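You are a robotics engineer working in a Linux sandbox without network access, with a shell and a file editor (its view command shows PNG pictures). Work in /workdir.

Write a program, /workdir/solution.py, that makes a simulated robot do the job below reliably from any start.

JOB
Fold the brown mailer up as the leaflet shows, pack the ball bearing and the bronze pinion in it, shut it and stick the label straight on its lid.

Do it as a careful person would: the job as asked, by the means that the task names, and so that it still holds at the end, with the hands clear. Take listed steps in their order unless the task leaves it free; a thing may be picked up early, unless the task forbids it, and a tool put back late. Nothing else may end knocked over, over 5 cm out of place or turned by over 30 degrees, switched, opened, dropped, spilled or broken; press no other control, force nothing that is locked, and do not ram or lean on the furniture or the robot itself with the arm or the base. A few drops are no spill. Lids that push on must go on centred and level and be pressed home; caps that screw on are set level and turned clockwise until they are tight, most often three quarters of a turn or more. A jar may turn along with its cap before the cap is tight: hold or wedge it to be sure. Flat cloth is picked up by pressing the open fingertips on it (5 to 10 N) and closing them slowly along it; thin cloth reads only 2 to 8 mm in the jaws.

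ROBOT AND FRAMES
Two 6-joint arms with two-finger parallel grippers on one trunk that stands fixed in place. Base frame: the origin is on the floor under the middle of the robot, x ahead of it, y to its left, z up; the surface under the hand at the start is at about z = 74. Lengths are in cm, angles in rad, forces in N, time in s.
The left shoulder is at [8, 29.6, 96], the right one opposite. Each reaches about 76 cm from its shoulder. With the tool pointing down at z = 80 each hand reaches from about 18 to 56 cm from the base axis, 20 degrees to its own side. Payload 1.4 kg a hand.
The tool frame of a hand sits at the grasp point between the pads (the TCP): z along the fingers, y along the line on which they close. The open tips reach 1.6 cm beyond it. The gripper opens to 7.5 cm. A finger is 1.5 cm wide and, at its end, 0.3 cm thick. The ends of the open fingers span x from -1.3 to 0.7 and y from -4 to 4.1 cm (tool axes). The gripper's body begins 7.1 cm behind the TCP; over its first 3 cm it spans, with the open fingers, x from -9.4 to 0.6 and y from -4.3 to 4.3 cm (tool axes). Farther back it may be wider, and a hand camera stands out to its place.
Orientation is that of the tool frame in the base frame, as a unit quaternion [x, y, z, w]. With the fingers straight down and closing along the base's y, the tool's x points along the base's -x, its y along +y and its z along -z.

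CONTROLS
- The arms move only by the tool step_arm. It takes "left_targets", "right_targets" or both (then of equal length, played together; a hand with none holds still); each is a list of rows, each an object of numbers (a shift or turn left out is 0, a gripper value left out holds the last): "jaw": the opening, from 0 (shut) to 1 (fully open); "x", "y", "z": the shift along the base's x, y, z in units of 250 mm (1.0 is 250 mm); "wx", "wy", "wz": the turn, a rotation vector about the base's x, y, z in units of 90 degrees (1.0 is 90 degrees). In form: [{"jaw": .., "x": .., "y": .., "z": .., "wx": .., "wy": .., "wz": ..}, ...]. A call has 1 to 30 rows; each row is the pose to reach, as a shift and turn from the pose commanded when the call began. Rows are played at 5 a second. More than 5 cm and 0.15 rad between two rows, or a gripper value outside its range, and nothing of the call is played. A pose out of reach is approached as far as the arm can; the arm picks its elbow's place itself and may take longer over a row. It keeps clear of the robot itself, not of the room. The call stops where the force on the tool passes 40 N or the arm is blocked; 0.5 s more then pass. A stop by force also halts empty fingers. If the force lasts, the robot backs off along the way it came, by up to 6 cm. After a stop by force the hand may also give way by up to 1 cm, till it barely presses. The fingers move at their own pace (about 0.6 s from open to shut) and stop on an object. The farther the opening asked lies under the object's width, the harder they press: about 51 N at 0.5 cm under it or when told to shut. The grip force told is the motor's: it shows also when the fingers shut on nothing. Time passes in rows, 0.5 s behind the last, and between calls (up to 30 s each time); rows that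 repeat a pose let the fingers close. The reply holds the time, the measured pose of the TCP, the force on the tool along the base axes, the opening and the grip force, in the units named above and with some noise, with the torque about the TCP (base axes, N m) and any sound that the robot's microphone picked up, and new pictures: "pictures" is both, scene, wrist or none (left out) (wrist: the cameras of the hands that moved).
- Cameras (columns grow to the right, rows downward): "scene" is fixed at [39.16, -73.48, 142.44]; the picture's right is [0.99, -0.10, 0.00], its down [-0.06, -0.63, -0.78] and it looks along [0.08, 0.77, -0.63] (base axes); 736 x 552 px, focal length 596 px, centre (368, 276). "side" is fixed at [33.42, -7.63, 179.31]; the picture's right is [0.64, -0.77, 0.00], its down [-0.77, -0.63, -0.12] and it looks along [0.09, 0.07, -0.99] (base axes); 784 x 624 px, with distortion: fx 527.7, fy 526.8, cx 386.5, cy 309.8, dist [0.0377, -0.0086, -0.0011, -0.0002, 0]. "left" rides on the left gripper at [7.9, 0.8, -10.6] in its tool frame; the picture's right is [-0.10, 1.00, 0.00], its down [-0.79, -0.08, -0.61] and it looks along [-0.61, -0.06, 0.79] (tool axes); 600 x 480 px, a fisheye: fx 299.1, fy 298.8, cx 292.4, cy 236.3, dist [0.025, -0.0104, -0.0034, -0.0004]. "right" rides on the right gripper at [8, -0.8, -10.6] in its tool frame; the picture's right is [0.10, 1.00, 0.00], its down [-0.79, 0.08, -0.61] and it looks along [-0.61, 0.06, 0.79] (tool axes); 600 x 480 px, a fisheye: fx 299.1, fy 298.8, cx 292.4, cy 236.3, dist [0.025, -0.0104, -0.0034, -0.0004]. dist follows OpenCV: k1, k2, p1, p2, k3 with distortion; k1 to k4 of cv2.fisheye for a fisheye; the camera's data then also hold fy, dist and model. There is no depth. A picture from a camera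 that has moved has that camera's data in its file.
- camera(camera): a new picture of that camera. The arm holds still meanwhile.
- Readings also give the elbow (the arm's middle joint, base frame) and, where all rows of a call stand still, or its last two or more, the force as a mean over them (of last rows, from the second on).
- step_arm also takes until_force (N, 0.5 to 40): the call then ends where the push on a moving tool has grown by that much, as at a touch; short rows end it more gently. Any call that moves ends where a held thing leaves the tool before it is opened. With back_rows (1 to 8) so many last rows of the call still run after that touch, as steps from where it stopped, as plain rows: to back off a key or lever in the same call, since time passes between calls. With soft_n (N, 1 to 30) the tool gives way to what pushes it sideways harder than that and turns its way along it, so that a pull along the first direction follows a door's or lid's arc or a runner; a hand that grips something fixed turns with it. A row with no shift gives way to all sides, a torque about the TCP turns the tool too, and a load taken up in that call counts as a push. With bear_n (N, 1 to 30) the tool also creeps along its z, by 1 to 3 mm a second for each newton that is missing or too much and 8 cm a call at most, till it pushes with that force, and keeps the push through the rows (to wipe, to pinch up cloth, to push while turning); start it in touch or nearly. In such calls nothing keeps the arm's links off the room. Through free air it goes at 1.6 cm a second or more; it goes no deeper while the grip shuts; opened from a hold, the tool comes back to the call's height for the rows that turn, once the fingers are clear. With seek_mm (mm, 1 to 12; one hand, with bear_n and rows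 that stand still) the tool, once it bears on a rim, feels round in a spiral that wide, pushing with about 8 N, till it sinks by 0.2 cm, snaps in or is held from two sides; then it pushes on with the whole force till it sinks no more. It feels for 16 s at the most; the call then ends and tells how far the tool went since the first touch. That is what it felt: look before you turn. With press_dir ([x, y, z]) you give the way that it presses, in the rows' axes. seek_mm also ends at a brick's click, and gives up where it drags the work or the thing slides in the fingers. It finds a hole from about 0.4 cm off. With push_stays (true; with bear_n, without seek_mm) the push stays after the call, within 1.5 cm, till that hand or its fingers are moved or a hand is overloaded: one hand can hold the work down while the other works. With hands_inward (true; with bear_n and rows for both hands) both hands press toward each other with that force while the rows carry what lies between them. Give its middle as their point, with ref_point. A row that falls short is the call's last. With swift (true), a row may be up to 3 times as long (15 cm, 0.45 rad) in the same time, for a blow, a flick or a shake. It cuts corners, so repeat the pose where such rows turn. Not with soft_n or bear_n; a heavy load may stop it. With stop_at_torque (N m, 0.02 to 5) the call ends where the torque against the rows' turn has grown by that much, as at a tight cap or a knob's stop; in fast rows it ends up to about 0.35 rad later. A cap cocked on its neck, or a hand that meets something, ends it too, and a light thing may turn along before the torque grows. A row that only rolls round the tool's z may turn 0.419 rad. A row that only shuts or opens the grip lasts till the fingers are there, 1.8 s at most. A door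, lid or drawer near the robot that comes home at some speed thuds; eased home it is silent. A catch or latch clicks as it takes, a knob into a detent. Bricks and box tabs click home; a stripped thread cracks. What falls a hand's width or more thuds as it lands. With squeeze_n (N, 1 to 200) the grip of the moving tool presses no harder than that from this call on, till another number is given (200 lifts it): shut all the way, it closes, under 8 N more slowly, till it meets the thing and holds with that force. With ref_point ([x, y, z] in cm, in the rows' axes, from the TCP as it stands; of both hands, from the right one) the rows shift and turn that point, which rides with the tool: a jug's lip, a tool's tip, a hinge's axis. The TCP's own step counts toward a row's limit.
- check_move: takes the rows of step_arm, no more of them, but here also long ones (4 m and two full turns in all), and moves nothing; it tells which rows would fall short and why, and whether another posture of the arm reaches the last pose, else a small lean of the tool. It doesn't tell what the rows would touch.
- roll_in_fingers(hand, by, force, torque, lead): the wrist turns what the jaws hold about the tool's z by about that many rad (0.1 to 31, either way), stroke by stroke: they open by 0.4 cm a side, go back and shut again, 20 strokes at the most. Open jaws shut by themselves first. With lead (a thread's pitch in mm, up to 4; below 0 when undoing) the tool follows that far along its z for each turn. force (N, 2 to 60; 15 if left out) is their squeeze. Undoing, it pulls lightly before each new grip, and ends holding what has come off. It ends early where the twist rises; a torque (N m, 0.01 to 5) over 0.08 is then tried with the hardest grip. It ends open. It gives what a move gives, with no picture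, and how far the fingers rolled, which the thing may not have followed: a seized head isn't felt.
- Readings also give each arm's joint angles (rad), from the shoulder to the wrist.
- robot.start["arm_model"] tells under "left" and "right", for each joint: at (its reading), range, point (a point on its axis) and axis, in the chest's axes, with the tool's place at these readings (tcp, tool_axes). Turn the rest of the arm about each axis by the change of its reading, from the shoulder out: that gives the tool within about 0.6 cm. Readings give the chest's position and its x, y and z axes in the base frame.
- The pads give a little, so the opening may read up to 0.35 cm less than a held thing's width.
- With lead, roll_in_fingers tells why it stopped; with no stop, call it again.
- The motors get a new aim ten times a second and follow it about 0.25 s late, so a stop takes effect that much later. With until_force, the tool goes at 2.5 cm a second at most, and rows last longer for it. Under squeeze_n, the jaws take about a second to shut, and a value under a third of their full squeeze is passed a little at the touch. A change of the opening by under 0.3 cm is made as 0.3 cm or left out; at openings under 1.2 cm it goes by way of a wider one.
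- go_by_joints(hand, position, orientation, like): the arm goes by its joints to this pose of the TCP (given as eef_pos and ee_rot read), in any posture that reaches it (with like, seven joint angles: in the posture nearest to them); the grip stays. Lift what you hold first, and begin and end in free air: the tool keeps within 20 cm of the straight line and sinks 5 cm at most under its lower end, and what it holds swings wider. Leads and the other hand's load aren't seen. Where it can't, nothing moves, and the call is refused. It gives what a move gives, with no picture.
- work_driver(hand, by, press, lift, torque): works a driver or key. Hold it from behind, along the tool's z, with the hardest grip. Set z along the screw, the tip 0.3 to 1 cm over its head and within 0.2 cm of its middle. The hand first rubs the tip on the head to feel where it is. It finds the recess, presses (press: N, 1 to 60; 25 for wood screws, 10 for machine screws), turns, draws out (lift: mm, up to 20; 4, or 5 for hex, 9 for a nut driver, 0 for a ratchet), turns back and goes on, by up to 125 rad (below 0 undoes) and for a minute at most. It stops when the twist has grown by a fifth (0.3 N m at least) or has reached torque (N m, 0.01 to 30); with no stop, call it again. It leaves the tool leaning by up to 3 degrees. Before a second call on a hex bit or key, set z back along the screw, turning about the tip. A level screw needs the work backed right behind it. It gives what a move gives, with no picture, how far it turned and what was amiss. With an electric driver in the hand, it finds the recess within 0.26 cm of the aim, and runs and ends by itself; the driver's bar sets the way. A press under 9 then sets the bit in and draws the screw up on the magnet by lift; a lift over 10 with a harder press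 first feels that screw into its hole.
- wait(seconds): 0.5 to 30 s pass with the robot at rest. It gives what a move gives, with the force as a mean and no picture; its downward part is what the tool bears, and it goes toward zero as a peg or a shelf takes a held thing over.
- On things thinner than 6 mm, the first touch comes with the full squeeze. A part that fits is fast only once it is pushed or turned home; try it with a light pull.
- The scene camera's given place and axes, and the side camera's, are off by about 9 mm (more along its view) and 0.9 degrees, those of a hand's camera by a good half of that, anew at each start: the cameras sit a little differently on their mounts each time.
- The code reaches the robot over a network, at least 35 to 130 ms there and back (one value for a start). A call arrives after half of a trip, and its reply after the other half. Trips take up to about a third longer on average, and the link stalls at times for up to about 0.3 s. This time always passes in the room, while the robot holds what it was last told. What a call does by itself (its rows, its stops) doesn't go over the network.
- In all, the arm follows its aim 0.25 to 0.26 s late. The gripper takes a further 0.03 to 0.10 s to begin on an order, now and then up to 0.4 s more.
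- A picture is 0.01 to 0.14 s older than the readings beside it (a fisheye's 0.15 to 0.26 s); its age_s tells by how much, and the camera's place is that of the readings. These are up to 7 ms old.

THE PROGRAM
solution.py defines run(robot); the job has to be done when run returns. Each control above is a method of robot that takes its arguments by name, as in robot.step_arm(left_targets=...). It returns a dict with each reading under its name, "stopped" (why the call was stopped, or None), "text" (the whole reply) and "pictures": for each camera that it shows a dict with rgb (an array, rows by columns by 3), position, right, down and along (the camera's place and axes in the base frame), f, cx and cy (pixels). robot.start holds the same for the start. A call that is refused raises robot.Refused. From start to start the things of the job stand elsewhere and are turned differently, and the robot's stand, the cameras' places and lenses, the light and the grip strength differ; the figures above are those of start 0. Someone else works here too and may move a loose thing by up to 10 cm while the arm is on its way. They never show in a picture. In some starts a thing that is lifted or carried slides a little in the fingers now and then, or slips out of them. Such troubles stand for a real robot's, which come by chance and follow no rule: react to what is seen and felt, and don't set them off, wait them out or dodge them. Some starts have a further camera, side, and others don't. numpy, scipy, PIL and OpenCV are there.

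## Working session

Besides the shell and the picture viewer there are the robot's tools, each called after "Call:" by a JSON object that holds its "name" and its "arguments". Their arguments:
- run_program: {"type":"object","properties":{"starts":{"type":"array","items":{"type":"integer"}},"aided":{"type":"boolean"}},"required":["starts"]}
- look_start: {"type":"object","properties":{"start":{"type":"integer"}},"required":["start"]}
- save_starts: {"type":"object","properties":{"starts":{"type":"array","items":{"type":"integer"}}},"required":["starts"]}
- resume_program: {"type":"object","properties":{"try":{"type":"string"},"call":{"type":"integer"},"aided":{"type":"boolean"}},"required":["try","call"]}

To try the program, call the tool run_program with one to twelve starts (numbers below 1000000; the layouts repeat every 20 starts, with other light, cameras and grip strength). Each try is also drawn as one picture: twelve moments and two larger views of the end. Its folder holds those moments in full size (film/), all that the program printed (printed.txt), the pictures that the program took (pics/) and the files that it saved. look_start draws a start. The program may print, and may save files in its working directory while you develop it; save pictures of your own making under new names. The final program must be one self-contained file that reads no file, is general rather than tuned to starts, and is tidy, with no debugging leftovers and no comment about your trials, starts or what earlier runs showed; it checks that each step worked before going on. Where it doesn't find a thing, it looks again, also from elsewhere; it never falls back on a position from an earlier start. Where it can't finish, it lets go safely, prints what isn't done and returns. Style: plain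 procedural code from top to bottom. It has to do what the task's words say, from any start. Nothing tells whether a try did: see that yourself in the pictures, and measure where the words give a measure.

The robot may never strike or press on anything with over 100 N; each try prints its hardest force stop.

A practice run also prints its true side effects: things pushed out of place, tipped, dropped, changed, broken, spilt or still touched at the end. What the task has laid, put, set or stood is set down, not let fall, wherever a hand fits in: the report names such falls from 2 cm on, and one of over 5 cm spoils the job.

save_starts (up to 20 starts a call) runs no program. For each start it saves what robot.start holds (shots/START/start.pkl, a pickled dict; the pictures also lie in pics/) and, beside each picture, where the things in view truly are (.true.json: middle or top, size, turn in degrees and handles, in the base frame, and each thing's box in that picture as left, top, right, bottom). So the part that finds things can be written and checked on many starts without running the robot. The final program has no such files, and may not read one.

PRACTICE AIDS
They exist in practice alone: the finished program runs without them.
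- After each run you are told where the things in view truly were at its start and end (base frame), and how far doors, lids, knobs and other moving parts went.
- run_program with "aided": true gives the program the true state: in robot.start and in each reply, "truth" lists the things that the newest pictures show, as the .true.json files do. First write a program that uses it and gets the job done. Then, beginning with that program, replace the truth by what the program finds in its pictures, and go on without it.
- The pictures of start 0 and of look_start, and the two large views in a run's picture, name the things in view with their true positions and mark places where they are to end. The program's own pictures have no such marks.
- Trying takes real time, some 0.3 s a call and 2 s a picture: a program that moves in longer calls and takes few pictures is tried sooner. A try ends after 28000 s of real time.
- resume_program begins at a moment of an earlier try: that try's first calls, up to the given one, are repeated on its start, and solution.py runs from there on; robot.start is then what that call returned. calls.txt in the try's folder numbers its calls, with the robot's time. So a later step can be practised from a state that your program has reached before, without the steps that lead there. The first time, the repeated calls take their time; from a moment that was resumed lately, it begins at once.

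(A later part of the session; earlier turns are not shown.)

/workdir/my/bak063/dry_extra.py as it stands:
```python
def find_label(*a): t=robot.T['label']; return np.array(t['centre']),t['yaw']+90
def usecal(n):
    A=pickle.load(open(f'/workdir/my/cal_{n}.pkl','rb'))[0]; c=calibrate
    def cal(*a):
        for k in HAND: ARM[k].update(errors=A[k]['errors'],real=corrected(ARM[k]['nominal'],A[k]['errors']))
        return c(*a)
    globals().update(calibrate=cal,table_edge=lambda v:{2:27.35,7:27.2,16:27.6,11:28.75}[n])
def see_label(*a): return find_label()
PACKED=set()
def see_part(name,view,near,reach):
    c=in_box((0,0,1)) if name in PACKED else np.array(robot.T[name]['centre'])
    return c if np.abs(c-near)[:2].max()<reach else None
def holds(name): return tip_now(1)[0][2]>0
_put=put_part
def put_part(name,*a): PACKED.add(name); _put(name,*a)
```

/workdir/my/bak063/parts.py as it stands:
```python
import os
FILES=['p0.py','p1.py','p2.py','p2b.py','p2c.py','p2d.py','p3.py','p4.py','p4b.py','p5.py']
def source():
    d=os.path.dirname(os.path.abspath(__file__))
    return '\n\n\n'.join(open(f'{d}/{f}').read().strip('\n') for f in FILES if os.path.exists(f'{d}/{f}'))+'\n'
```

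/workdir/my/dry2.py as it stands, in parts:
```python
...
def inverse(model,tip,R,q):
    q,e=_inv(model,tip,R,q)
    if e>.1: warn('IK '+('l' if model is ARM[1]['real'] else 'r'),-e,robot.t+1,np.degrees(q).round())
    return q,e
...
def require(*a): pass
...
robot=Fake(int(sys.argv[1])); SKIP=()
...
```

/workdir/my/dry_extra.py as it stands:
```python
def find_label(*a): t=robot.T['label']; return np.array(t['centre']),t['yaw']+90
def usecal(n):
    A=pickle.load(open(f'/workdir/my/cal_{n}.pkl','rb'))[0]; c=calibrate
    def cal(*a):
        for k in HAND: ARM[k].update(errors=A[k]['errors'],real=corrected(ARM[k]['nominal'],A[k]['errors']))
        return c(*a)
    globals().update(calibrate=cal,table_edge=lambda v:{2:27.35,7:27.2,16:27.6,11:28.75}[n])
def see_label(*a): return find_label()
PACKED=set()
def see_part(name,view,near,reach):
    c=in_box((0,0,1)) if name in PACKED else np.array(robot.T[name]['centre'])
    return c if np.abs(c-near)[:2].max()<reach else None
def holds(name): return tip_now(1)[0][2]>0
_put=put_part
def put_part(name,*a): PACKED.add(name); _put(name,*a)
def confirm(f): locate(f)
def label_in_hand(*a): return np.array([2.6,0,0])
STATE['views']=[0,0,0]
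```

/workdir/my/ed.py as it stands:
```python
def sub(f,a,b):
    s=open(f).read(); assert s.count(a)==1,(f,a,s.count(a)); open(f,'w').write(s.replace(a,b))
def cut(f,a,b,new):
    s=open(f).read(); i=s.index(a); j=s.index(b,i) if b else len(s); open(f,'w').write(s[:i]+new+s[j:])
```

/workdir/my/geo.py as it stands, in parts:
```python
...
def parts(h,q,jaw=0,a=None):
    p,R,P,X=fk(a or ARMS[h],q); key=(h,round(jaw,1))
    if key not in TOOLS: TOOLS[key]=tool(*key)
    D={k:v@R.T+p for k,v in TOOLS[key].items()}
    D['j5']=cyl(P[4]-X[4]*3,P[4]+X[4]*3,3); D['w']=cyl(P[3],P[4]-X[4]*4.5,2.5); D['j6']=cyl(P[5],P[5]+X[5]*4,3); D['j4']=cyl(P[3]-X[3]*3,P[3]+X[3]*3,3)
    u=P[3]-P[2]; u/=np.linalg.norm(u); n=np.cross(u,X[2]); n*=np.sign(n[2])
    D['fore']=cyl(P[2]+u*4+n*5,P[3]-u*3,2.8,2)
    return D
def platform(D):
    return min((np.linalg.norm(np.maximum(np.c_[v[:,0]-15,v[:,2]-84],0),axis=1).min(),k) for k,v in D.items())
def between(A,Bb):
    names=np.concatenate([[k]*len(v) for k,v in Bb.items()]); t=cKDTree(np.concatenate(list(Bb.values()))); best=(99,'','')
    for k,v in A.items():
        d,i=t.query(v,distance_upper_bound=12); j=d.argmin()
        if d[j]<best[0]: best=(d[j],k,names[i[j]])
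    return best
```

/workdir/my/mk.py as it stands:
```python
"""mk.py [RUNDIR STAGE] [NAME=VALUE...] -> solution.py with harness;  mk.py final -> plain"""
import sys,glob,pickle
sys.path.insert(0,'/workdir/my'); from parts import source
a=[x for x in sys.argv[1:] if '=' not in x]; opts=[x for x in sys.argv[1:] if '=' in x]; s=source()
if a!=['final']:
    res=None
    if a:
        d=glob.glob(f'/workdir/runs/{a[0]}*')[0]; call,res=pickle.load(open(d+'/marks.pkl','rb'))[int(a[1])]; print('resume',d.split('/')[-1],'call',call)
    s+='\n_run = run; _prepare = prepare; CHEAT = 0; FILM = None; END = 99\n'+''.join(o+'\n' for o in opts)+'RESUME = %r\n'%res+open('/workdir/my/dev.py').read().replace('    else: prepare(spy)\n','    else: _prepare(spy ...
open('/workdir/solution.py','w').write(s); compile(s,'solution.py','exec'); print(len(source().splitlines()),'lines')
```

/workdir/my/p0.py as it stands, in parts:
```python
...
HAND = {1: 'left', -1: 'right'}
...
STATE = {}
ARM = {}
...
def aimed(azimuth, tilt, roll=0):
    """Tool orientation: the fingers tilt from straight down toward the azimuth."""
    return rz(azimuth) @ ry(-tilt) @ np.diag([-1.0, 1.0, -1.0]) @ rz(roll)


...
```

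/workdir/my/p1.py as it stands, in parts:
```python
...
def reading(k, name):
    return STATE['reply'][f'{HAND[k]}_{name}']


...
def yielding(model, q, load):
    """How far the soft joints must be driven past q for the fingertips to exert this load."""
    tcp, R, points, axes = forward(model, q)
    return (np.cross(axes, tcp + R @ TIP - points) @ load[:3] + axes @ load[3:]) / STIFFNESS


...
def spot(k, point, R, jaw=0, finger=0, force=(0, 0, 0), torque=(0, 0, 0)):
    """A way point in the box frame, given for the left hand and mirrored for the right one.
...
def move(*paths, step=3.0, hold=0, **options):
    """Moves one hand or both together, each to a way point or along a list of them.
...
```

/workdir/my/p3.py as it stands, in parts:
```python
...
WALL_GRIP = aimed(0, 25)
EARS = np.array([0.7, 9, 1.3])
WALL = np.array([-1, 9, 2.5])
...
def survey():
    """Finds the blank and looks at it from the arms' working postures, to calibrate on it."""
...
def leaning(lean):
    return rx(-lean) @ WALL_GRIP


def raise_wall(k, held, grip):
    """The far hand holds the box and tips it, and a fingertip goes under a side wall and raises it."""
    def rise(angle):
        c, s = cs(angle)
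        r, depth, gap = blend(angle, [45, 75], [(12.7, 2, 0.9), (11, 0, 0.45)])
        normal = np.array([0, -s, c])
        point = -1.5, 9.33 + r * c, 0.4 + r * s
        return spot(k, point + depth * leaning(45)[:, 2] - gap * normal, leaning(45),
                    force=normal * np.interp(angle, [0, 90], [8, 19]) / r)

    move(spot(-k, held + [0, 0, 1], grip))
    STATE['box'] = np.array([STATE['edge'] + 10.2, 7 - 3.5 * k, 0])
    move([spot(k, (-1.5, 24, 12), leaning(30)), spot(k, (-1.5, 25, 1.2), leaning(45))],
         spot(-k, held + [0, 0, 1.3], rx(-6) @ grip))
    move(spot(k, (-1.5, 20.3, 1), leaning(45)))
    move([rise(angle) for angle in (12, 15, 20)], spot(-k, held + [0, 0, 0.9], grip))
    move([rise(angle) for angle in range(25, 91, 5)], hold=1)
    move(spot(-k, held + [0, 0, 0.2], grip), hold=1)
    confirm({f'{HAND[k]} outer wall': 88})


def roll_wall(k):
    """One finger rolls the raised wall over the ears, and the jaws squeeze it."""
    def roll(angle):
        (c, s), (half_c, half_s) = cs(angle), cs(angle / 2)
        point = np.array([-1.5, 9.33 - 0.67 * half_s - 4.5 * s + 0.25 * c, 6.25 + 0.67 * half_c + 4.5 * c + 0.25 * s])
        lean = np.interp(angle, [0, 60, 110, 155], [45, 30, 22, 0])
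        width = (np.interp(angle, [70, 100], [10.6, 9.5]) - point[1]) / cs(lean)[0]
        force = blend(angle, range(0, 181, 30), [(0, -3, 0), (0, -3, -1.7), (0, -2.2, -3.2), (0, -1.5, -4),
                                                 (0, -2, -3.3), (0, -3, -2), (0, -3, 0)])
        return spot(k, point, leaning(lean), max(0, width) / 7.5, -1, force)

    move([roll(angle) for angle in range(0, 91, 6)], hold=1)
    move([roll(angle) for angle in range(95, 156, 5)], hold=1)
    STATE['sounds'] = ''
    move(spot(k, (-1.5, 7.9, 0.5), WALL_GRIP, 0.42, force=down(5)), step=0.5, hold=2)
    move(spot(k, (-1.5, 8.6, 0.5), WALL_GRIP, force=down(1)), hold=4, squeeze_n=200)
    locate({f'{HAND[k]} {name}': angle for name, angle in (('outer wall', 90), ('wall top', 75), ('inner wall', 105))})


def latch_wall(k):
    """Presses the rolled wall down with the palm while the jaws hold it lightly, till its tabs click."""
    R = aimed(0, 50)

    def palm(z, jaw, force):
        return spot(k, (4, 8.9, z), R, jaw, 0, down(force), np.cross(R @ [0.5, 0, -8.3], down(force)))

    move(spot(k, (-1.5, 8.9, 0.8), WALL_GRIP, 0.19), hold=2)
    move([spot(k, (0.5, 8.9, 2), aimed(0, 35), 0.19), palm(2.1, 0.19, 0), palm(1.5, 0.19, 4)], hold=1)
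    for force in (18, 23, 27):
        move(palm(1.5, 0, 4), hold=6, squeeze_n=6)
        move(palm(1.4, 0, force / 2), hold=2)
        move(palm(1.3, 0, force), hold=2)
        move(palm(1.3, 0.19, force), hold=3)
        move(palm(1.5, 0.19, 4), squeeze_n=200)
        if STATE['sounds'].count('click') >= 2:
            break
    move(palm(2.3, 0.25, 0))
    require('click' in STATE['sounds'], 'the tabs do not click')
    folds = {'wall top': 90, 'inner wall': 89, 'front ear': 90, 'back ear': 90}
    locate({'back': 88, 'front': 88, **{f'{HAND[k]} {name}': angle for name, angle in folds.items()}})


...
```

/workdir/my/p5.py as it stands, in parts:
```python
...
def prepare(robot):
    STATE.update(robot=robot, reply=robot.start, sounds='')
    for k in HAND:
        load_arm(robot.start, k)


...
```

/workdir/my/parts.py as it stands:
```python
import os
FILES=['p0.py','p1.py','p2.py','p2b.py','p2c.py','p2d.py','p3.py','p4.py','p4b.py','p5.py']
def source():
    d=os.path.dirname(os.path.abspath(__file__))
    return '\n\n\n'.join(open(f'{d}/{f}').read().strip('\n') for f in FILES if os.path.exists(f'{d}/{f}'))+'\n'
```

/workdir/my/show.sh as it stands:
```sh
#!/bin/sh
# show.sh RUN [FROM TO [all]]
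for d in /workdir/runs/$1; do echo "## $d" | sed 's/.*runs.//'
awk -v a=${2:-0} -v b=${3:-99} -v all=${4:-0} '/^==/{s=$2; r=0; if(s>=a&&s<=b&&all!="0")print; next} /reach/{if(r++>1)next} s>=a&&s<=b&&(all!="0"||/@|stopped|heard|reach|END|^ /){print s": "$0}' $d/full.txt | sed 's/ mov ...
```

```bash
cd /workdir/my && cat > t41.py <<'E'
import sys; sys.argv=['x','7','usecal(7)']
s=open('dry2.py').read().split('prepare(robot)')[0]; exec(s); prepare(robot); survey(); STATE['box']=np.array([37.4,3.5,0])
def pose(k,g):
    q=ARM[k]['aim']
    for _ in range(3): q,e=inverse(ARM[k]['real'],g['tip'],g['R'],q)
    return geo.parts(HAND[k],q+yielding(ARM[k]['real'],q,g['load']),g['jaw'],robot.A[HAND[k]])
for y,k,held in ((3.5,1,EARS),(10.5,-1,WALL)):
  STATE['box'][1]=y
  for tilt in (15,25,32,40,46):
    H=pose(-k,spot(-k,held,aimed(0,tilt))); out=[]
    for lean,v,f,z in ((0,7.3,(0,-2.8,-2.2),2.5),(6,7.3,(0,-2.8,-2.2),2.5),(10,7.3,(0,-2.8,-2.2),2.5),(0,7.9,(0,0,-5),.5),(4,7.9,(0,0,-5),.5),(0,8.6,(0,0,-1),.5)):
        D=pose(k,spot(k,(-1.5,v+(1.2 if f[1] else 0),z),leaning(lean),.3,force=f)); x=geo.between(D,H); out.append(f'{x[0]:.1f}{x[1]}')
    D=pose(k,spot(k,(4,8.9,1.5),aimed(0,50))); x=geo.between(D,H)
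    print(k,tilt,out,f'palm {x[0]:.1f}{x[1:]}',geo.platform(H))
E
python3 t41.py
```

```text
1 15 ['6.2j5', '7.8plate', '8.5fm', '6.9j5', '8.0j5', '6.9j5'] palm 8.1('plate', np.str_('plate')) (np.float64(10.65296730253607), 'cam')
1 25 ['4.2j5', '6.3j5', '7.6j5', '4.9j5', '6.0j5', '4.9j5'] palm 6.8('j5', np.str_('j5')) (np.float64(8.495706732314618), 'cam')
1 32 ['3.5j5', '5.7j5', '7.2j5', '4.0j5', '5.4j5', '4.3j5'] palm 5.6('j5', np.str_('j5')) (np.float64(7.501977975335944), 'cam')
1 40 ['4.2j5', '6.3j5', '7.7j5', '4.3j5', '5.7j5', '4.9j5'] palm 5.2('j5', np.str_('w')) (np.float64(6.667420138814325), 'cam')
1 46 ['5.6j5', '7.5j5', '8.3fm', '5.2j5', '6.5j5', '6.1j5'] palm 5.6('j5', np.str_('w')) (np.float64(6.247160650685856), 'cam')
-1 15 ['5.7w', '7.6plate', '8.2fp', '5.1w', '6.6w', '5.6w'] palm 8.1('w', np.str_('j6')) (np.float64(9.366393062628498), 'cam')
-1 25 ['4.0w', '6.3w', '7.7w', '4.2w', '5.6w', '4.3w'] palm 6.9('w', np.str_('j5')) (np.float64(7.080460690160094), 'cam')
-1 32 ['3.8w', '6.0w', '7.5w', '4.1w', '5.4w', '4.2w'] palm 5.9('w', np.str_('j5')) (np.float64(6.049852852646723), 'cam')
-1 40 ['4.8j5', '6.8j5', '8.1fp', '4.9w', '6.1w', '5.3w'] palm 5.6('w', np.str_('j5')) (np.float64(5.256841229917804), 'cam')
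-1 46 ['5.9j5', '7.5plate', '8.2fp', '5.2w', '6.7w', '6.2j5'] palm 6.0('w', np.str_('j5')) (np.float64(4.864128764510252), 'cam')
```

```bash
cd /workdir/my && python3 - <<'E'
from ed import *
sub('p3.py','''def raise_wall(k, held, grip):''','''def wall_place(k):
    return np.array([STATE['edge'] + 10.2, 7 - 3.5 * k, 0])


def raise_wall(k, held, grip):''')
sub('p3.py',"    STATE['box'] = np.array([STATE['edge'] + 10.2, 7 - 3.5 * k, 0])\n","    STATE['box'] = wall_place(k)\n")
sub('p3.py',"[45, 30, 22, 0])","[45, 30, 22, 7])")
sub('p3.py',"    move([roll(angle) for angle in range(0, 91, 6)], hold=1)\n","    STATE['box'] = wall_place(k)\n    move([roll(angle) for angle in range(0, 91, 6)], hold=1)\n")
sub('p3.py',"move(spot(k, (-1.5, 7.9, 0.5), WALL_GRIP, 0.42,","move(spot(k, (-1.5, 7.9, 0.5), leaning(4), 0.42,")
cut('p3.py',"    move([spot(k, (0.5, 8.9, 2), aimed(0, 35), 0.19), palm(2.1","    require('click'",'''    move([spot(k, (0.5, 8.9, 2), aimed(0, 35), 0.19), palm(2.6, 0.19, 0), palm(2.1, 0.19, 1)], hold=1)
    for force in (18, 23, 27):
        move(palm(2.1, 0, 1), hold=4)
        snug = (reading(k, 'width') - 0.04) / 7.5
        move(palm(1.6, 0, force), hold=1)
        move(palm(1.6, snug, force), hold=4)
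        move(palm(1.6, 0.19, force), hold=3)
        move(palm(2.1, 0.19, 1))
        if STATE['sounds'].count('click') >= 2:
            break
    move(palm(2.6, 0.25, 0))
''')
E
python3 dry2.py 7 "usecal(7); ARMS_GAP=5" | grep 'wall arms' | cut -c1-60; python3 mk.py 067_start11 7 'FILM=(7,7)' END=8
```

```text
2 fold the front wall arms 4.3 63 fp cam {'left': 1.0, 'righ
7 fold the left wall arms 3.7 132 j5 j5 {'left': 1.0, 'right
9 fold the right wall arms 3.7 155 j5 w {'left': 1.0, 'right
resume 067_start11 call 224
1343 lines
```

Call:
{"name": "resume_program", "arguments": {"try": "067_start11", "call": 224, "aided": true}}

```text
start 11: the program ran to its end; ended at 394 s after 26 calls; force stops 0; side effects: none; picture: runs/068_start11/film.png
truly, at the start (base frame, cm): brown mailer middle [45.1, 0.6, 74.1], turned -75.0 degrees; ball bearing middle [45.1, 33.4, 76.0], turned -85.0 degrees; brown mailer inside top [45.5, 0.7, 74.3], turned -75.0 degrees; bronze pinion middle [55.0, 34.2, 76.0], turned -85.0 degrees; label middle [46.7, -30.0, 81.5], turned -78.0 degrees; brown mailer front wall middle [36.5, -1.7, 74.1], turned to 0.0 degrees (shut 90.0, open 0.0); brown mailer right front ear middle [39.6, -12.9, 74.1], turned to -0.0 degrees (shut 90.0, open 0.0); brown mailer right outer wall middle [48.4, -11.4, 74.1], turned to -0.0 degrees (shut 90.0, open 0.0); brown mailer left front ear middle [33.6, 9.5, 74.1], turned to -0.0 degrees (shut 90.0, open 0.0); brown mailer right wall top middle [49.2, -14.6, 74.1], turned to 0.0 degrees (shut 90.0, open 0.0); brown mailer right inner wall middle [50.1, -17.9, 74.1], turned to 0.0 degrees (shut 90.0, open 0.0); brown mailer left outer wall middle [41.9, 12.6, 74.1], turned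 to -0.0 degrees (shut 90.0, open 0.0); brown mailer back wall middle [53.8, 2.9, 74.1], turned to -0.0 degrees (shut 90.0, open 0.0); brown mailer right back ear middle [56.7, -8.3, 74.1], turned to 0.0 degrees (shut 90.0, open 0.0); brown mailer left wall top middle [41.0, 15.8, 74.1], turned to 0.0 degrees (shut 90.0, open 0.0); label feeder middle [51.1, -29.0, 77.7], turned -78.0 degrees
truly, at the end (base frame, cm): brown mailer middle [37.8, 3.3, 74.1], turned -90.0 degrees; ball bearing middle [45.1, 33.4, 76.0], turned -85.0 degrees; brown mailer inside top [38.2, 3.3, 74.3], turned -90.0 degrees; bronze pinion middle [55.0, 34.2, 76.0], turned -85.0 degrees; label middle [46.7, -30.0, 81.5], turned -78.0 degrees; brown mailer left wall top middle [37.7, 12.3, 80.3], turned to 89.9 degrees (shut 90.0, open 0.0); brown mailer right lid wing middle [44.1, -7.2, 86.1], turned to 0.1 degrees (shut 90.0, open 0.0); brown mailer left lid wing middle [44.1, 13.7, 86.1], turned to 0.0 degrees (shut 90.0, open 0.0); brown mailer left front ear middle [34.3, 12.3, 77.2], turned to 89.5 degrees (shut 90.0, open 0.0); brown mailer right front ear middle [34.4, -5.8, 77.2], turned to 87.8 degrees (shut 90.0, open 0.0); brown mailer left outer wall middle [37.7, 12.6, 77.2], turned to 89.5 degrees (shut 90.0, open 0.0); brown mailer left inner wall middle [37.7, 11.9, 77.3], turned to 89.4 degrees (shut 90.0, open 0.0); brown mailer right wall top middle [37.8, -12.5, 74.2], turned to -0.2 degrees (shut 90.0, open 0.0); brown mailer right inner wall middle [37.8, -15.8, 74.2], turned to 0.3 degrees (shut 90.0, open 0.0); brown mailer left back ear middle [41.1, 12.3, 77.2], turned to 89.5 degrees (shut 90.0, open 0.0); brown mailer right back ear middle [41.2, -5.9, 77.2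], turned to 86.7 degrees (shut 90.0, open 0.0)
truly, parts that move: brown mailer front wall turns from 90 (shut) to 0 (open) degrees: 0 at the start, 0 to 161.1 on the way, 87.6 at the end; brown mailer right front ear turns from 90 (shut) to 0 (open) degrees: -0 at the start, -77.5 to 165.1 on the way, 87.8 at the end; brown mailer right outer wall turns from 90 (shut) to 0 (open) degrees: -0 at the start, -0.2 to 2.1 on the way, 0.4 at the end; brown mailer left front ear turns from 90 (shut) to 0 (open) degrees: -0 at the start, -77.5 to 163.8 on the way, 89.5 at the end; brown mailer right wall top turns from 90 (shut) to 0 (open) degrees: 0 at the start, -0.3 to 0 on the way, -0.2 at the end; brown mailer right inner wall turns from 90 (shut) to 0 (open) degrees: 0 at the start, 0 to 0.3 on the way, 0.3 at the end; brown mailer left outer wall turns from 90 (shut) to 0 (open) degrees: -0 at the start, -0 to 90.3 on the way, 89.5 at the end; brown mailer back wall turns from 90 (shut) to 0 (open) degrees: -0 at the start, -0 to 149.5 on the way, 84.7 at the end
```

```bash
cd /workdir/my && sh show.sh '068*' 7 7 all
```

```text
068_start11
== 7 fold the left wall @ 224
7: 225 l F[-2 0 2] w6.07 g1 ltip[-0.8 7.7 5.4] z[ 22 -23.8 -46.9] [38.3 2.6 3.2] t0 FR=87 rfe=94 lfe=90 low=90 BA=85 rbe=93 lwt=76 liw=12 lbe=90
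7: 226 l F[-2 2 4] w2.96 g1 ltip[-0.6 7.8 2.6] z[ 23.4 -9.4 -51.1] [38.3 2.6 2.2] t0 lwt=93 liw=59
7: 227 l F[-1 0 4] w3.25 g0 ltip[-1.1 7.9 0.2] z[ 23.1 -5 -51.9] [38.4 3.1 1.2] t0 rfe=91 rbe=91 liw=66
7: 228 l F[0 2 2] w0.85 g60 ltip[-1 9 0.4] z[ 23.5 -0.6 -51.9] [38.5 3.1 1.2] t0 lwt=71 liw=109
7: @232 box [38.4 3.1 0.7] n509 ERR [-0. -0.1 -0.5] [38.5 3.1 1.2] t0 | lwt:75/71 liw:105/109
7: 233 l F[ 3 0 -2] w1.44 g0 ltip[-2 8.8 0.7] z[ 23.8 0.6 -51.8] [38.5 3.2 0.2] t0 lwt=74 liw=105
7: 234 l F[0 1 2] w1.45 g0 ltip[3.3 9 1.7] z[ 43 0.9 -37.4] [38.5 3.2 0.2] t0 lwt=76 liw=103
7: 235 l F[1 1 1] w0.84 g60 ltip[3.3 8.9 1.7] z[ 42.9 0.8 -37.5] [38.5 3.3 0.2] t0 
7: 236 l F[-3 3 27] w0.84 g60 ltip[3 9 1.4] z[ 42.7 0.9 -37.7] [38.5 3.3 0.2] t0 
7: 237 l F[-4 2 28] w0.84 g60 ltip[3 9 1.4] z[ 42.7 0.9 -37.7] [38.5 3.3 0.2] t0 
7: 238 l F[-2 1 23] w1.45 g0 heard: click, click ltip[3.1 8.9 1.3] z[ 42.9 0.7 -37.5] [38.5 3.3 0.2] t0 rfe=90 rbe=90 lwt=90 liw=89
7: 239 l F[ 0 -1 -2] w1.44 g0 ltip[3.2 9.1 1.7] z[ 43 1.2 -37.4] [38.5 3.3 0.2] t0 
7: 240 l F[ 0 0 -1] w1.84 g0 ltip[3.5 8.9 2.5] z[ 43.4 0.8 -36.9] [38.5 3.3 0.2] t0 
7: @244 box [38.4 3.3 0.1] n429 ERR [-0. -0. -0.] [38.5 3.3 0.2] t0 | 
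7: 245 l F[-2 0 2] w2.14 g0 r F[ 2 2 -2] w2.26 g0 ltip[-0.7 9 2.7] z[ 24.5 0 -51.4] rtip[ 0.3 -9.5 0.7] z[ 29.6 -0.7 -48.7] [38.6 3.4 0.2] t0 rfe=88 rbe=87
7: 246 l F[ 2 -2 0] w2.14 g0 r F[2 2 0] w2.26 g0 ltip[-3.3 15.7 12.9] z[ 23.9 -0 -51.7] rtip[ -3.1 -16.3 12.9] z[ 24 0.1 -51.7] [38.6 3.4 0.2] t0 
7: @250 box [38.5 3.3 0.2] n574 ERR [-0.1 -0.1 0.1] [38.6 3.4 0.2] t0 | 
7: END [38.6 3.4 0.2] t0 
```

```bash
cd /workdir/my && python3 - <<'E'
from ed import *
cut('p3.py',"        move(palm(2.1, 0, 1), hold=4)\n","        move(palm(1.6, 0.19, force), hold=3)",'''        move(palm(2.1, 0.1, 1), hold=4)
        move(palm(1.8, 0.1, force / 2), hold=1)
        move(palm(1.6, 0.1, force), hold=2)
''')
E
python3 mk.py 067_start11 7 'FILM=(7,7)' END=8
```

```text
resume 067_start11 call 224
1342 lines
```

Call:
{"name": "resume_program", "arguments": {"try": "067_start11", "call": 224, "aided": true}}

```text
start 11: the program ran to its end; ended at 414 s after 34 calls; force stops 0; side effects: none; picture: runs/069_start11/film.png
truly, at the start (base frame, cm): brown mailer middle [45.1, 0.6, 74.1], turned -75.0 degrees; ball bearing middle [45.1, 33.4, 76.0], turned -85.0 degrees; brown mailer inside top [45.5, 0.7, 74.3], turned -75.0 degrees; bronze pinion middle [55.0, 34.2, 76.0], turned -85.0 degrees; label middle [46.7, -30.0, 81.5], turned -78.0 degrees; brown mailer front wall middle [36.5, -1.7, 74.1], turned to 0.0 degrees (shut 90.0, open 0.0); brown mailer right front ear middle [39.6, -12.9, 74.1], turned to -0.0 degrees (shut 90.0, open 0.0); brown mailer right outer wall middle [48.4, -11.4, 74.1], turned to -0.0 degrees (shut 90.0, open 0.0); brown mailer left front ear middle [33.6, 9.5, 74.1], turned to -0.0 degrees (shut 90.0, open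 0.0); brown mailer right wall top middle [49.2, -14.6, 74.1], turned to 0.0 degrees (shut 90.0, open 0.0); brown mailer right inner wall middle [50.1, -17.9, 74.1], turned to 0.0 degrees (shut 90.0, open 0.0); brown mailer left outer wall middle [41.9, 12.6, 74.1], turned to -0.0 degrees (shut 90.0, open 0.0); brown mailer back wall middle [53.8, 2.9, 74.1], turned to -0.0 degrees (shut 90.0, open 0.0); brown mailer right back ear middle [56.7, -8.3, 74.1], turned to 0.0 degrees (shut 90.0, open 0.0); brown mailer left wall top middle [41.0, 15.8, 74.1], turned to 0.0 degrees (shut 90.0, open 0.0); label feeder middle [51.1, -29.0, 77.7], turned -78.0 degrees
truly, at the end (base frame, cm): brown mailer middle [37.8, 3.2, 74.1], turned -90.0 degrees; ball bearing middle [45.1, 33.4, 76.0], turned -85.0 degrees; brown mailer inside top [38.2, 3.2, 74.3], turned -90.0 degrees; bronze pinion middle [55.0, 34.2, 76.0], turned -85.0 degrees; label middle [46.7, -30.0, 81.5], turned -78.0 degrees; brown mailer left lid wing middle [44.8, 13.6, 86.0], turned to 0.0 degrees (shut 90.0, open 0.0); brown mailer right lid wing middle [44.7, -7.3, 86.0], turned to 0.1 degrees (shut 90.0, open 0.0); brown mailer left wall top middle [37.9, 12.2, 80.4], turned to 69.6 degrees (shut 90.0, open 0.0); brown mailer right inner wall middle [37.7, -15.9, 74.2], turned to 0.3 degrees (shut 90.0, open 0.0); label feeder middle [51.1, -29.0, 77.7], turned -78.0 degrees; brown mailer left front ear middle [34.4, 12.2, 77.2], turned to 89.5 degrees (shut 90.0, open 0.0); brown mailer left outer wall middle [37.9, 12.5, 77.2], turned to 89.8 degrees (shut 90.0, open 0.0); brown mailer right wall top middle [37.8, -12.6, 74.2], turned to -0.2 degrees (shut 90.0, open 0.0); brown mailer left inner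 wall middle [37.9, 11.8, 77.5], turned to 108.5 degrees (shut 90.0, open 0.0); parts board middle [50.0, 33.8, 74.6], turned -85.0 degrees; brown mailer left back ear middle [41.4, 12.2, 77.3], turned to 89.5 degrees (shut 90.0, open 0.0)
truly, parts that move: brown mailer front wall turns from 90 (shut) to 0 (open) degrees: 0 at the start, 0 to 86.7 on the way, 86.4 at the end; brown mailer right front ear turns from 90 (shut) to 0 (open) degrees: -0 at the start, -0 to 93.8 on the way, 87.8 at the end; brown mailer right outer wall turns from 90 (shut) to 0 (open) degrees: -0 at the start, -0 to 0.6 on the way, 0.5 at the end; brown mailer left front ear turns from 90 (shut) to 0 (open) degrees: -0 at the start, -0 to 89.9 on the way, 89.5 at the end; brown mailer right wall top turns from 90 (shut) to 0 (open) degrees: 0 at the start, -0.2 to 0 on the way, -0.2 at the end; brown mailer right inner wall turns from 90 (shut) to 0 (open) degrees: 0 at the start, 0 to 0.3 on the way, 0.3 at the end; brown mailer left outer wall turns from 90 (shut) to 0 (open) degrees: -0 at the start, -0 to 90.3 on the way, 89.8 at the end; brown mailer back wall turns from 90 (shut) to 0 (open) degrees: -0 at the start, -0 to 84.7 on the way, 84.6 at the end
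Could not fold the left wall: the tabs do not click.
Not done: fold the left wall, raise the right wall, fold the right wall, pack the ball bearing, pack the bronze pinion, crease the wings, fold the wings, fold the tuck flap, shut the lid, peel the label, stick the label on
```

```bash
cd /workdir/my && sh show.sh '069*' 7 7 all | tail -n +7
```

```text
7: @232 box [38.3 3.1 0.6] n482 ERR [-0.1 -0.1 -0.5] [38.5 3.2 1.2] t0 | lwt:75/71 liw:105/109
7: 233 l F[ 2 -2 -1] w1.44 g0 ltip[-2 9 0.7] z[ 23.5 0.3 -51.9] [38.5 3.2 1.2] t0 lwt=70
7: 234 l F[0 1 3] w1.44 g0 ltip[3.2 9.1 1.7] z[ 43 0.8 -37.5] [38.5 3.2 0.2] t0 rfe=91 rbe=91
7: 235 l F[0 0 2] w0.86 g39 ltip[3.2 9 1.7] z[ 43 0.7 -37.4] [38.5 3.3 0.2] t0 
7: 236 l F[-1 1 14] w0.86 g38 ltip[3.2 9 1.7] z[ 43.1 0.6 -37.3] [38.5 3.3 0.2] t0 
7: 237 l F[-4 2 26] w0.86 g38 ltip[3.1 9 1.5] z[ 42.8 0.7 -37.7] [38.5 3.3 0.2] t0 
7: 238 l F[-4 1 24] w1.46 g1 ltip[3.2 8.9 1.6] z[ 43.4 0.7 -37 ] [38.5 3.3 0.2] t0 liw=108
7: 239 l F[ 1 -1 -2] w1.46 g0 ltip[3.2 9.2 1.8] z[ 43.1 1.2 -37.2] [38.5 3.3 0.2] t0 
7: 240 l F[ 0 0 -1] w0.86 g39 ltip[3.1 9.1 1.7] z[ 43.1 1.1 -37.3] [38.6 3.3 0.2] t0 liw=111
7: 241 l F[-4 2 19] w0.86 g38 ltip[3 9.1 1.6] z[ 43 1.1 -37.4] [38.5 3.3 0.2] t0 
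7: 242 l F[-4 3 30] w0.86 g38 ltip[2.6 9.3 1 ] z[ 42.3 1.3 -38.2] [38.5 3.3 0.2] t0 
7: 243 l F[-4 2 29] w1.46 g1 ltip[2.7 9.2 1 ] z[ 42.5 1.4 -38 ] [38.5 3.3 0.2] t0 liw=108
7: 244 l F[-1 -1 1] w1.46 g0 ltip[3.2 8.9 1.8] z[ 43.4 1.1 -36.9] [38.6 3.3 0.2] t0 
7: 245 l F[ 0 -1 0] w0.86 g38 ltip[3.2 9.1 1.8] z[ 43.4 1.1 -36.9] [38.6 3.2 0.2] t0 liw=111
7: 246 l F[-6 3 19] w0.86 g38 ltip[3 9.1 1.6] z[ 43.2 1 -37.2] [38.6 3.2 0.2] t0 
7: 247 l F[-6 2 32] w0.86 g39 ltip[2.4 9.6 0.9] z[ 42.4 1.6 -38 ] [38.6 3.2 0.2] t0 
7: 248 l F[-5 0 30] w1.46 g0 ltip[2.5 9.3 0.9] z[ 42.4 1.4 -38 ] [38.6 3.3 0.2] t0 liw=108
7: 249 l F[ 0 -1 -1] w1.46 g0 ltip[3.2 8.9 1.8] z[ 43.4 0.9 -37 ] [38.6 3.3 0.2] t0 
7: 250 l F[ 1 -1 -1] w1.86 g0 ltip[3.2 8.8 2.4] z[ 43.5 0.9 -36.8] [38.6 3.3 0.2] t0 
7: FAILED RuntimeError('the tabs do not click')
7: 251 l F[ 1 0 -1] w2.96 g0 ltip[2.9 8.9 2.3] z[ 43.4 1 -37 ] [38.6 3.3 0.2] t0 
7: 252 l F[-2 -1 -2] w7.46 g0 ltip[-3.8 26.9 19.9] z[ 13.5 -5.2 -55.1] [38.6 3.3 0.2] t0 
7: 253 r F[-1 -2 2] w1.31 g0 rtip[ 0.9 -9.1 1 ] z[ 29.9 -0.8 -48.5] [38.6 3.3 0.2] t0 rfe=88 rbe=87
7: 254 r F[-2 0 -1] w7.5 g0 rtip[ -3.8 -29.3 20.1] z[ 13.9 5 -55.1] [38.6 3.3 0.2] t0 
7: @258 box [38.5 3.3 -0.3] n756 ERR [-0. -0. -0.4] [38.6 3.3 0.2] t0 | 
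7: END [38.6 3.3 0.2] t0 
```

```bash
cd /workdir/my && python3 - <<'E'
from ed import *
cut('p3.py',"    for force in (18, 23, 27):\n","        if STATE['sounds'].count",'''    for width in (0.9, 0.84, 0.96, 0.87):
        move(palm(2.1, width / 7.5, 1), hold=3)
        for force in (6, 11, 16, 21):
            move(palm(1.7, width / 7.5, force), hold=1)
        move(palm(1.7, 0.19, force), hold=3)
        move(palm(2.1, 0.19, 1))
''')
E
python3 mk.py 067_start11 7 'FILM=(7,7)' END=8
```

```text
resume 067_start11 call 224
1342 lines
```

Call:
{"name": "resume_program", "arguments": {"try": "067_start11", "call": 224, "aided": true}}

```text
start 11: the program ran to its end; ended at 400 s after 29 calls; force stops 0; side effects: none; picture: runs/070_start11/film.png
truly, at the start (base frame, cm): brown mailer middle [45.1, 0.6, 74.1], turned -75.0 degrees; ball bearing middle [45.1, 33.4, 76.0], turned -85.0 degrees; brown mailer inside top [45.5, 0.7, 74.3], turned -75.0 degrees; bronze pinion middle [55.0, 34.2, 76.0], turned -85.0 degrees; label middle [46.7, -30.0, 81.5], turned -78.0 degrees; brown mailer front wall middle [36.5, -1.7, 74.1], turned to 0.0 degrees (shut 90.0, open 0.0); brown mailer right front ear middle [39.6, -12.9, 74.1], turned to -0.0 degrees (shut 90.0, open 0.0); brown mailer right outer wall middle [48.4, -11.4, 74.1], turned to -0.0 degrees (shut 90.0, open 0.0); brown mailer left front ear middle [33.6, 9.5, 74.1], turned to -0.0 degrees (shut 90.0, open 0.0); brown mailer right wall top middle [49.2, -14.6, 74.1], turned to 0.0 degrees (shut 90.0, open 0.0); brown mailer right inner wall middle [50.1, -17.9, 74.1], turned to 0.0 degrees (shut 90.0, open 0.0); brown mailer left outer wall middle [41.9, 12.6, 74.1],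 turned to -0.0 degrees (shut 90.0, open 0.0); brown mailer back wall middle [53.8, 2.9, 74.1], turned to -0.0 degrees (shut 90.0, open 0.0); brown mailer right back ear middle [56.7, -8.3, 74.1], turned to 0.0 degrees (shut 90.0, open 0.0); brown mailer left wall top middle [41.0, 15.8, 74.1], turned to 0.0 degrees (shut 90.0, open 0.0); label feeder middle [51.1, -29.0, 77.7], turned -78.0 degrees
truly, at the end (base frame, cm): brown mailer middle [37.8, 3.3, 74.1], turned -90.0 degrees; ball bearing middle [45.1, 33.4, 76.0], turned -85.0 degrees; brown mailer inside top [38.2, 3.3, 74.3], turned -90.0 degrees; bronze pinion middle [55.0, 34.2, 76.0], turned -85.0 degrees; label middle [46.7, -30.0, 81.5], turned -78.0 degrees; brown mailer left wall top middle [37.7, 12.3, 80.3], turned to 90.3 degrees (shut 90.0, open 0.0); brown mailer right lid wing middle [44.2, -7.2, 86.1], turned to 0.1 degrees (shut 90.0, open 0.0); brown mailer left lid wing middle [44.1, 13.8, 86.1], turned to 0.0 degrees (shut 90.0, open 0.0); brown mailer right front ear middle [34.4, -5.8, 77.2], turned to 87.7 degrees (shut 90.0, open 0.0); brown mailer left front ear middle [34.3, 12.3, 77.2], turned to 89.5 degrees (shut 90.0, open 0.0); brown mailer left outer wall middle [37.7, 12.6, 77.2], turned to 89.5 degrees (shut 90.0, open 0.0); brown mailer left inner wall middle [37.7, 11.9, 77.2], turned to 89.0 degrees (shut 90.0, open 0.0); brown mailer right wall top middle [37.8, -12.5, 74.2], turned to -0.2 degrees (shut 90.0, open 0.0); brown mailer right inner wall middle [37.9, -15.8, 74.2], turned to 0.3 degrees (shut 90.0, open 0.0); brown mailer right back ear middle [41.2, -5.8, 77.2], turned to 86.7 degrees (shut 90.0, open 0.0); brown mailer right outer wall middle [37.8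, -9.1, 74.2], turned to 0.4 degrees (shut 90.0, open 0.0)
truly, parts that move: brown mailer front wall turns from 90 (shut) to 0 (open) degrees: 0 at the start, 0 to 87.6 on the way, 87.6 at the end; brown mailer right front ear turns from 90 (shut) to 0 (open) degrees: -0 at the start, -0 to 93.8 on the way, 87.7 at the end; brown mailer right outer wall turns from 90 (shut) to 0 (open) degrees: -0 at the start, -0 to 0.6 on the way, 0.4 at the end; brown mailer left front ear turns from 90 (shut) to 0 (open) degrees: -0 at the start, -0 to 89.9 on the way, 89.5 at the end; brown mailer right wall top turns from 90 (shut) to 0 (open) degrees: 0 at the start, -0.2 to 0 on the way, -0.2 at the end; brown mailer right inner wall turns from 90 (shut) to 0 (open) degrees: 0 at the start, 0 to 0.3 on the way, 0.3 at the end; brown mailer left outer wall turns from 90 (shut) to 0 (open) degrees: -0 at the start, -0 to 90.3 on the way, 89.5 at the end; brown mailer back wall turns from 90 (shut) to 0 (open) degrees: -0 at the start, -0 to 84.7 on the way, 84.7 at the end
```

```bash
cd /workdir/my && sh show.sh '070*' 7 7 all | tail -n +6 | sed 's/z\[[^]]*\]//' | head -32
```

```text
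7: 228 l F[-1 1 1] w0.85 g60 ltip[-1 8.9 0.4]  [38.5 3.2 1.2] t0 lwt=72 liw=108
7: @232 box [38.4 3.1 0.8] n479 ERR [-0. -0.1 -0.4] [38.5 3.2 1.2] t0 | 
7: 233 l F[ 2 -2 -1] w1.45 g0 ltip[-1.9 8.9 0.6]  [38.5 3.2 1.2] t0 lwt=75 liw=104
7: 234 l F[0 1 1] w1.45 g0 ltip[3.5 9 1.7]  [38.5 3.2 1.2] t0 lwt=76
7: 235 l F[1 0 1] w0.94 g3 ltip[3.5 8.8 1.8]  [38.5 3.3 1.2] t0 lwt=77 liw=104
7: 236 l F[0 1 2] w0.85 g59 stopped: stopped in row 2 (left hand): the held thing left the tool; the commanded pose is now the measured one heard: click, click ltip[3.6 8
7: 237 l F[-2 2 12] w0.85 g60 r F[-1 0 1] w0.22 g60 ltip[3.3 8.8 1.5]  rtip[ 0.8 -8.9 1.2] z[ 30 -1 -48.5] [38.5 3.3 1.2] t0 
7: 238 l F[ 0 1 16] w0.85 g60 ltip[3.4 8.9 1.5]  [38.5 3.3 1.2] t0 
7: 239 l F[-1 2 21] w0.85 g60 ltip[3.2 9 1.4]  [38.5 3.3 0.2] t0 rbe=90
7: 240 l F[-2 3 26] w0.85 g60 ltip[2.9 9.1 1.1]  [38.5 3.3 0.2] t0 
7: 241 l F[-2 1 25] w1.45 g0 ltip[3 8.9 1.1]  [38.5 3.4 0.2] t0 lwt=91 liw=89
7: 242 l F[ 2 -2 -2] w1.45 g0 ltip[3.2 9.1 1.6]  [38.6 3.3 0.2] t0 
7: 243 l F[ 1 0 -1] w1.85 g0 ltip[3.3 8.7 2.4]  [38.6 3.4 0.2] t0 
7: @247 box [38.4 3.4 0.2] n415 ERR [-0.1 -0.1 0.1] [38.6 3.4 0.2] t0 | 
7: 248 l F[-2 1 0] w2.15 g0 r F[ 1 1 -1] w2.24 g0 ltip[-1 9.1 2.5]  rtip[ 0.3 -9.3 0.8] z[ 29.8 -0.6 -48.6] [38.6 3.4 0.2] t0 rfe=88 rbe=87
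7: 249 l F[ 2 -2 0] w2.15 g0 r F[2 2 0] w2.24 g0 ltip[-3.5 15.9 12.9]  rtip[ -3.2 -16.3 12.8] z[ 23.8 -0 -51.8] [38.6 3.4 0.2] t0 
7: @253 box [38.5 3.3 0.3] n583 ERR [-0. -0.1 0.1] [38.6 3.4 0.2] t0 | 
7: END [38.6 3.4 0.2] t0 
```

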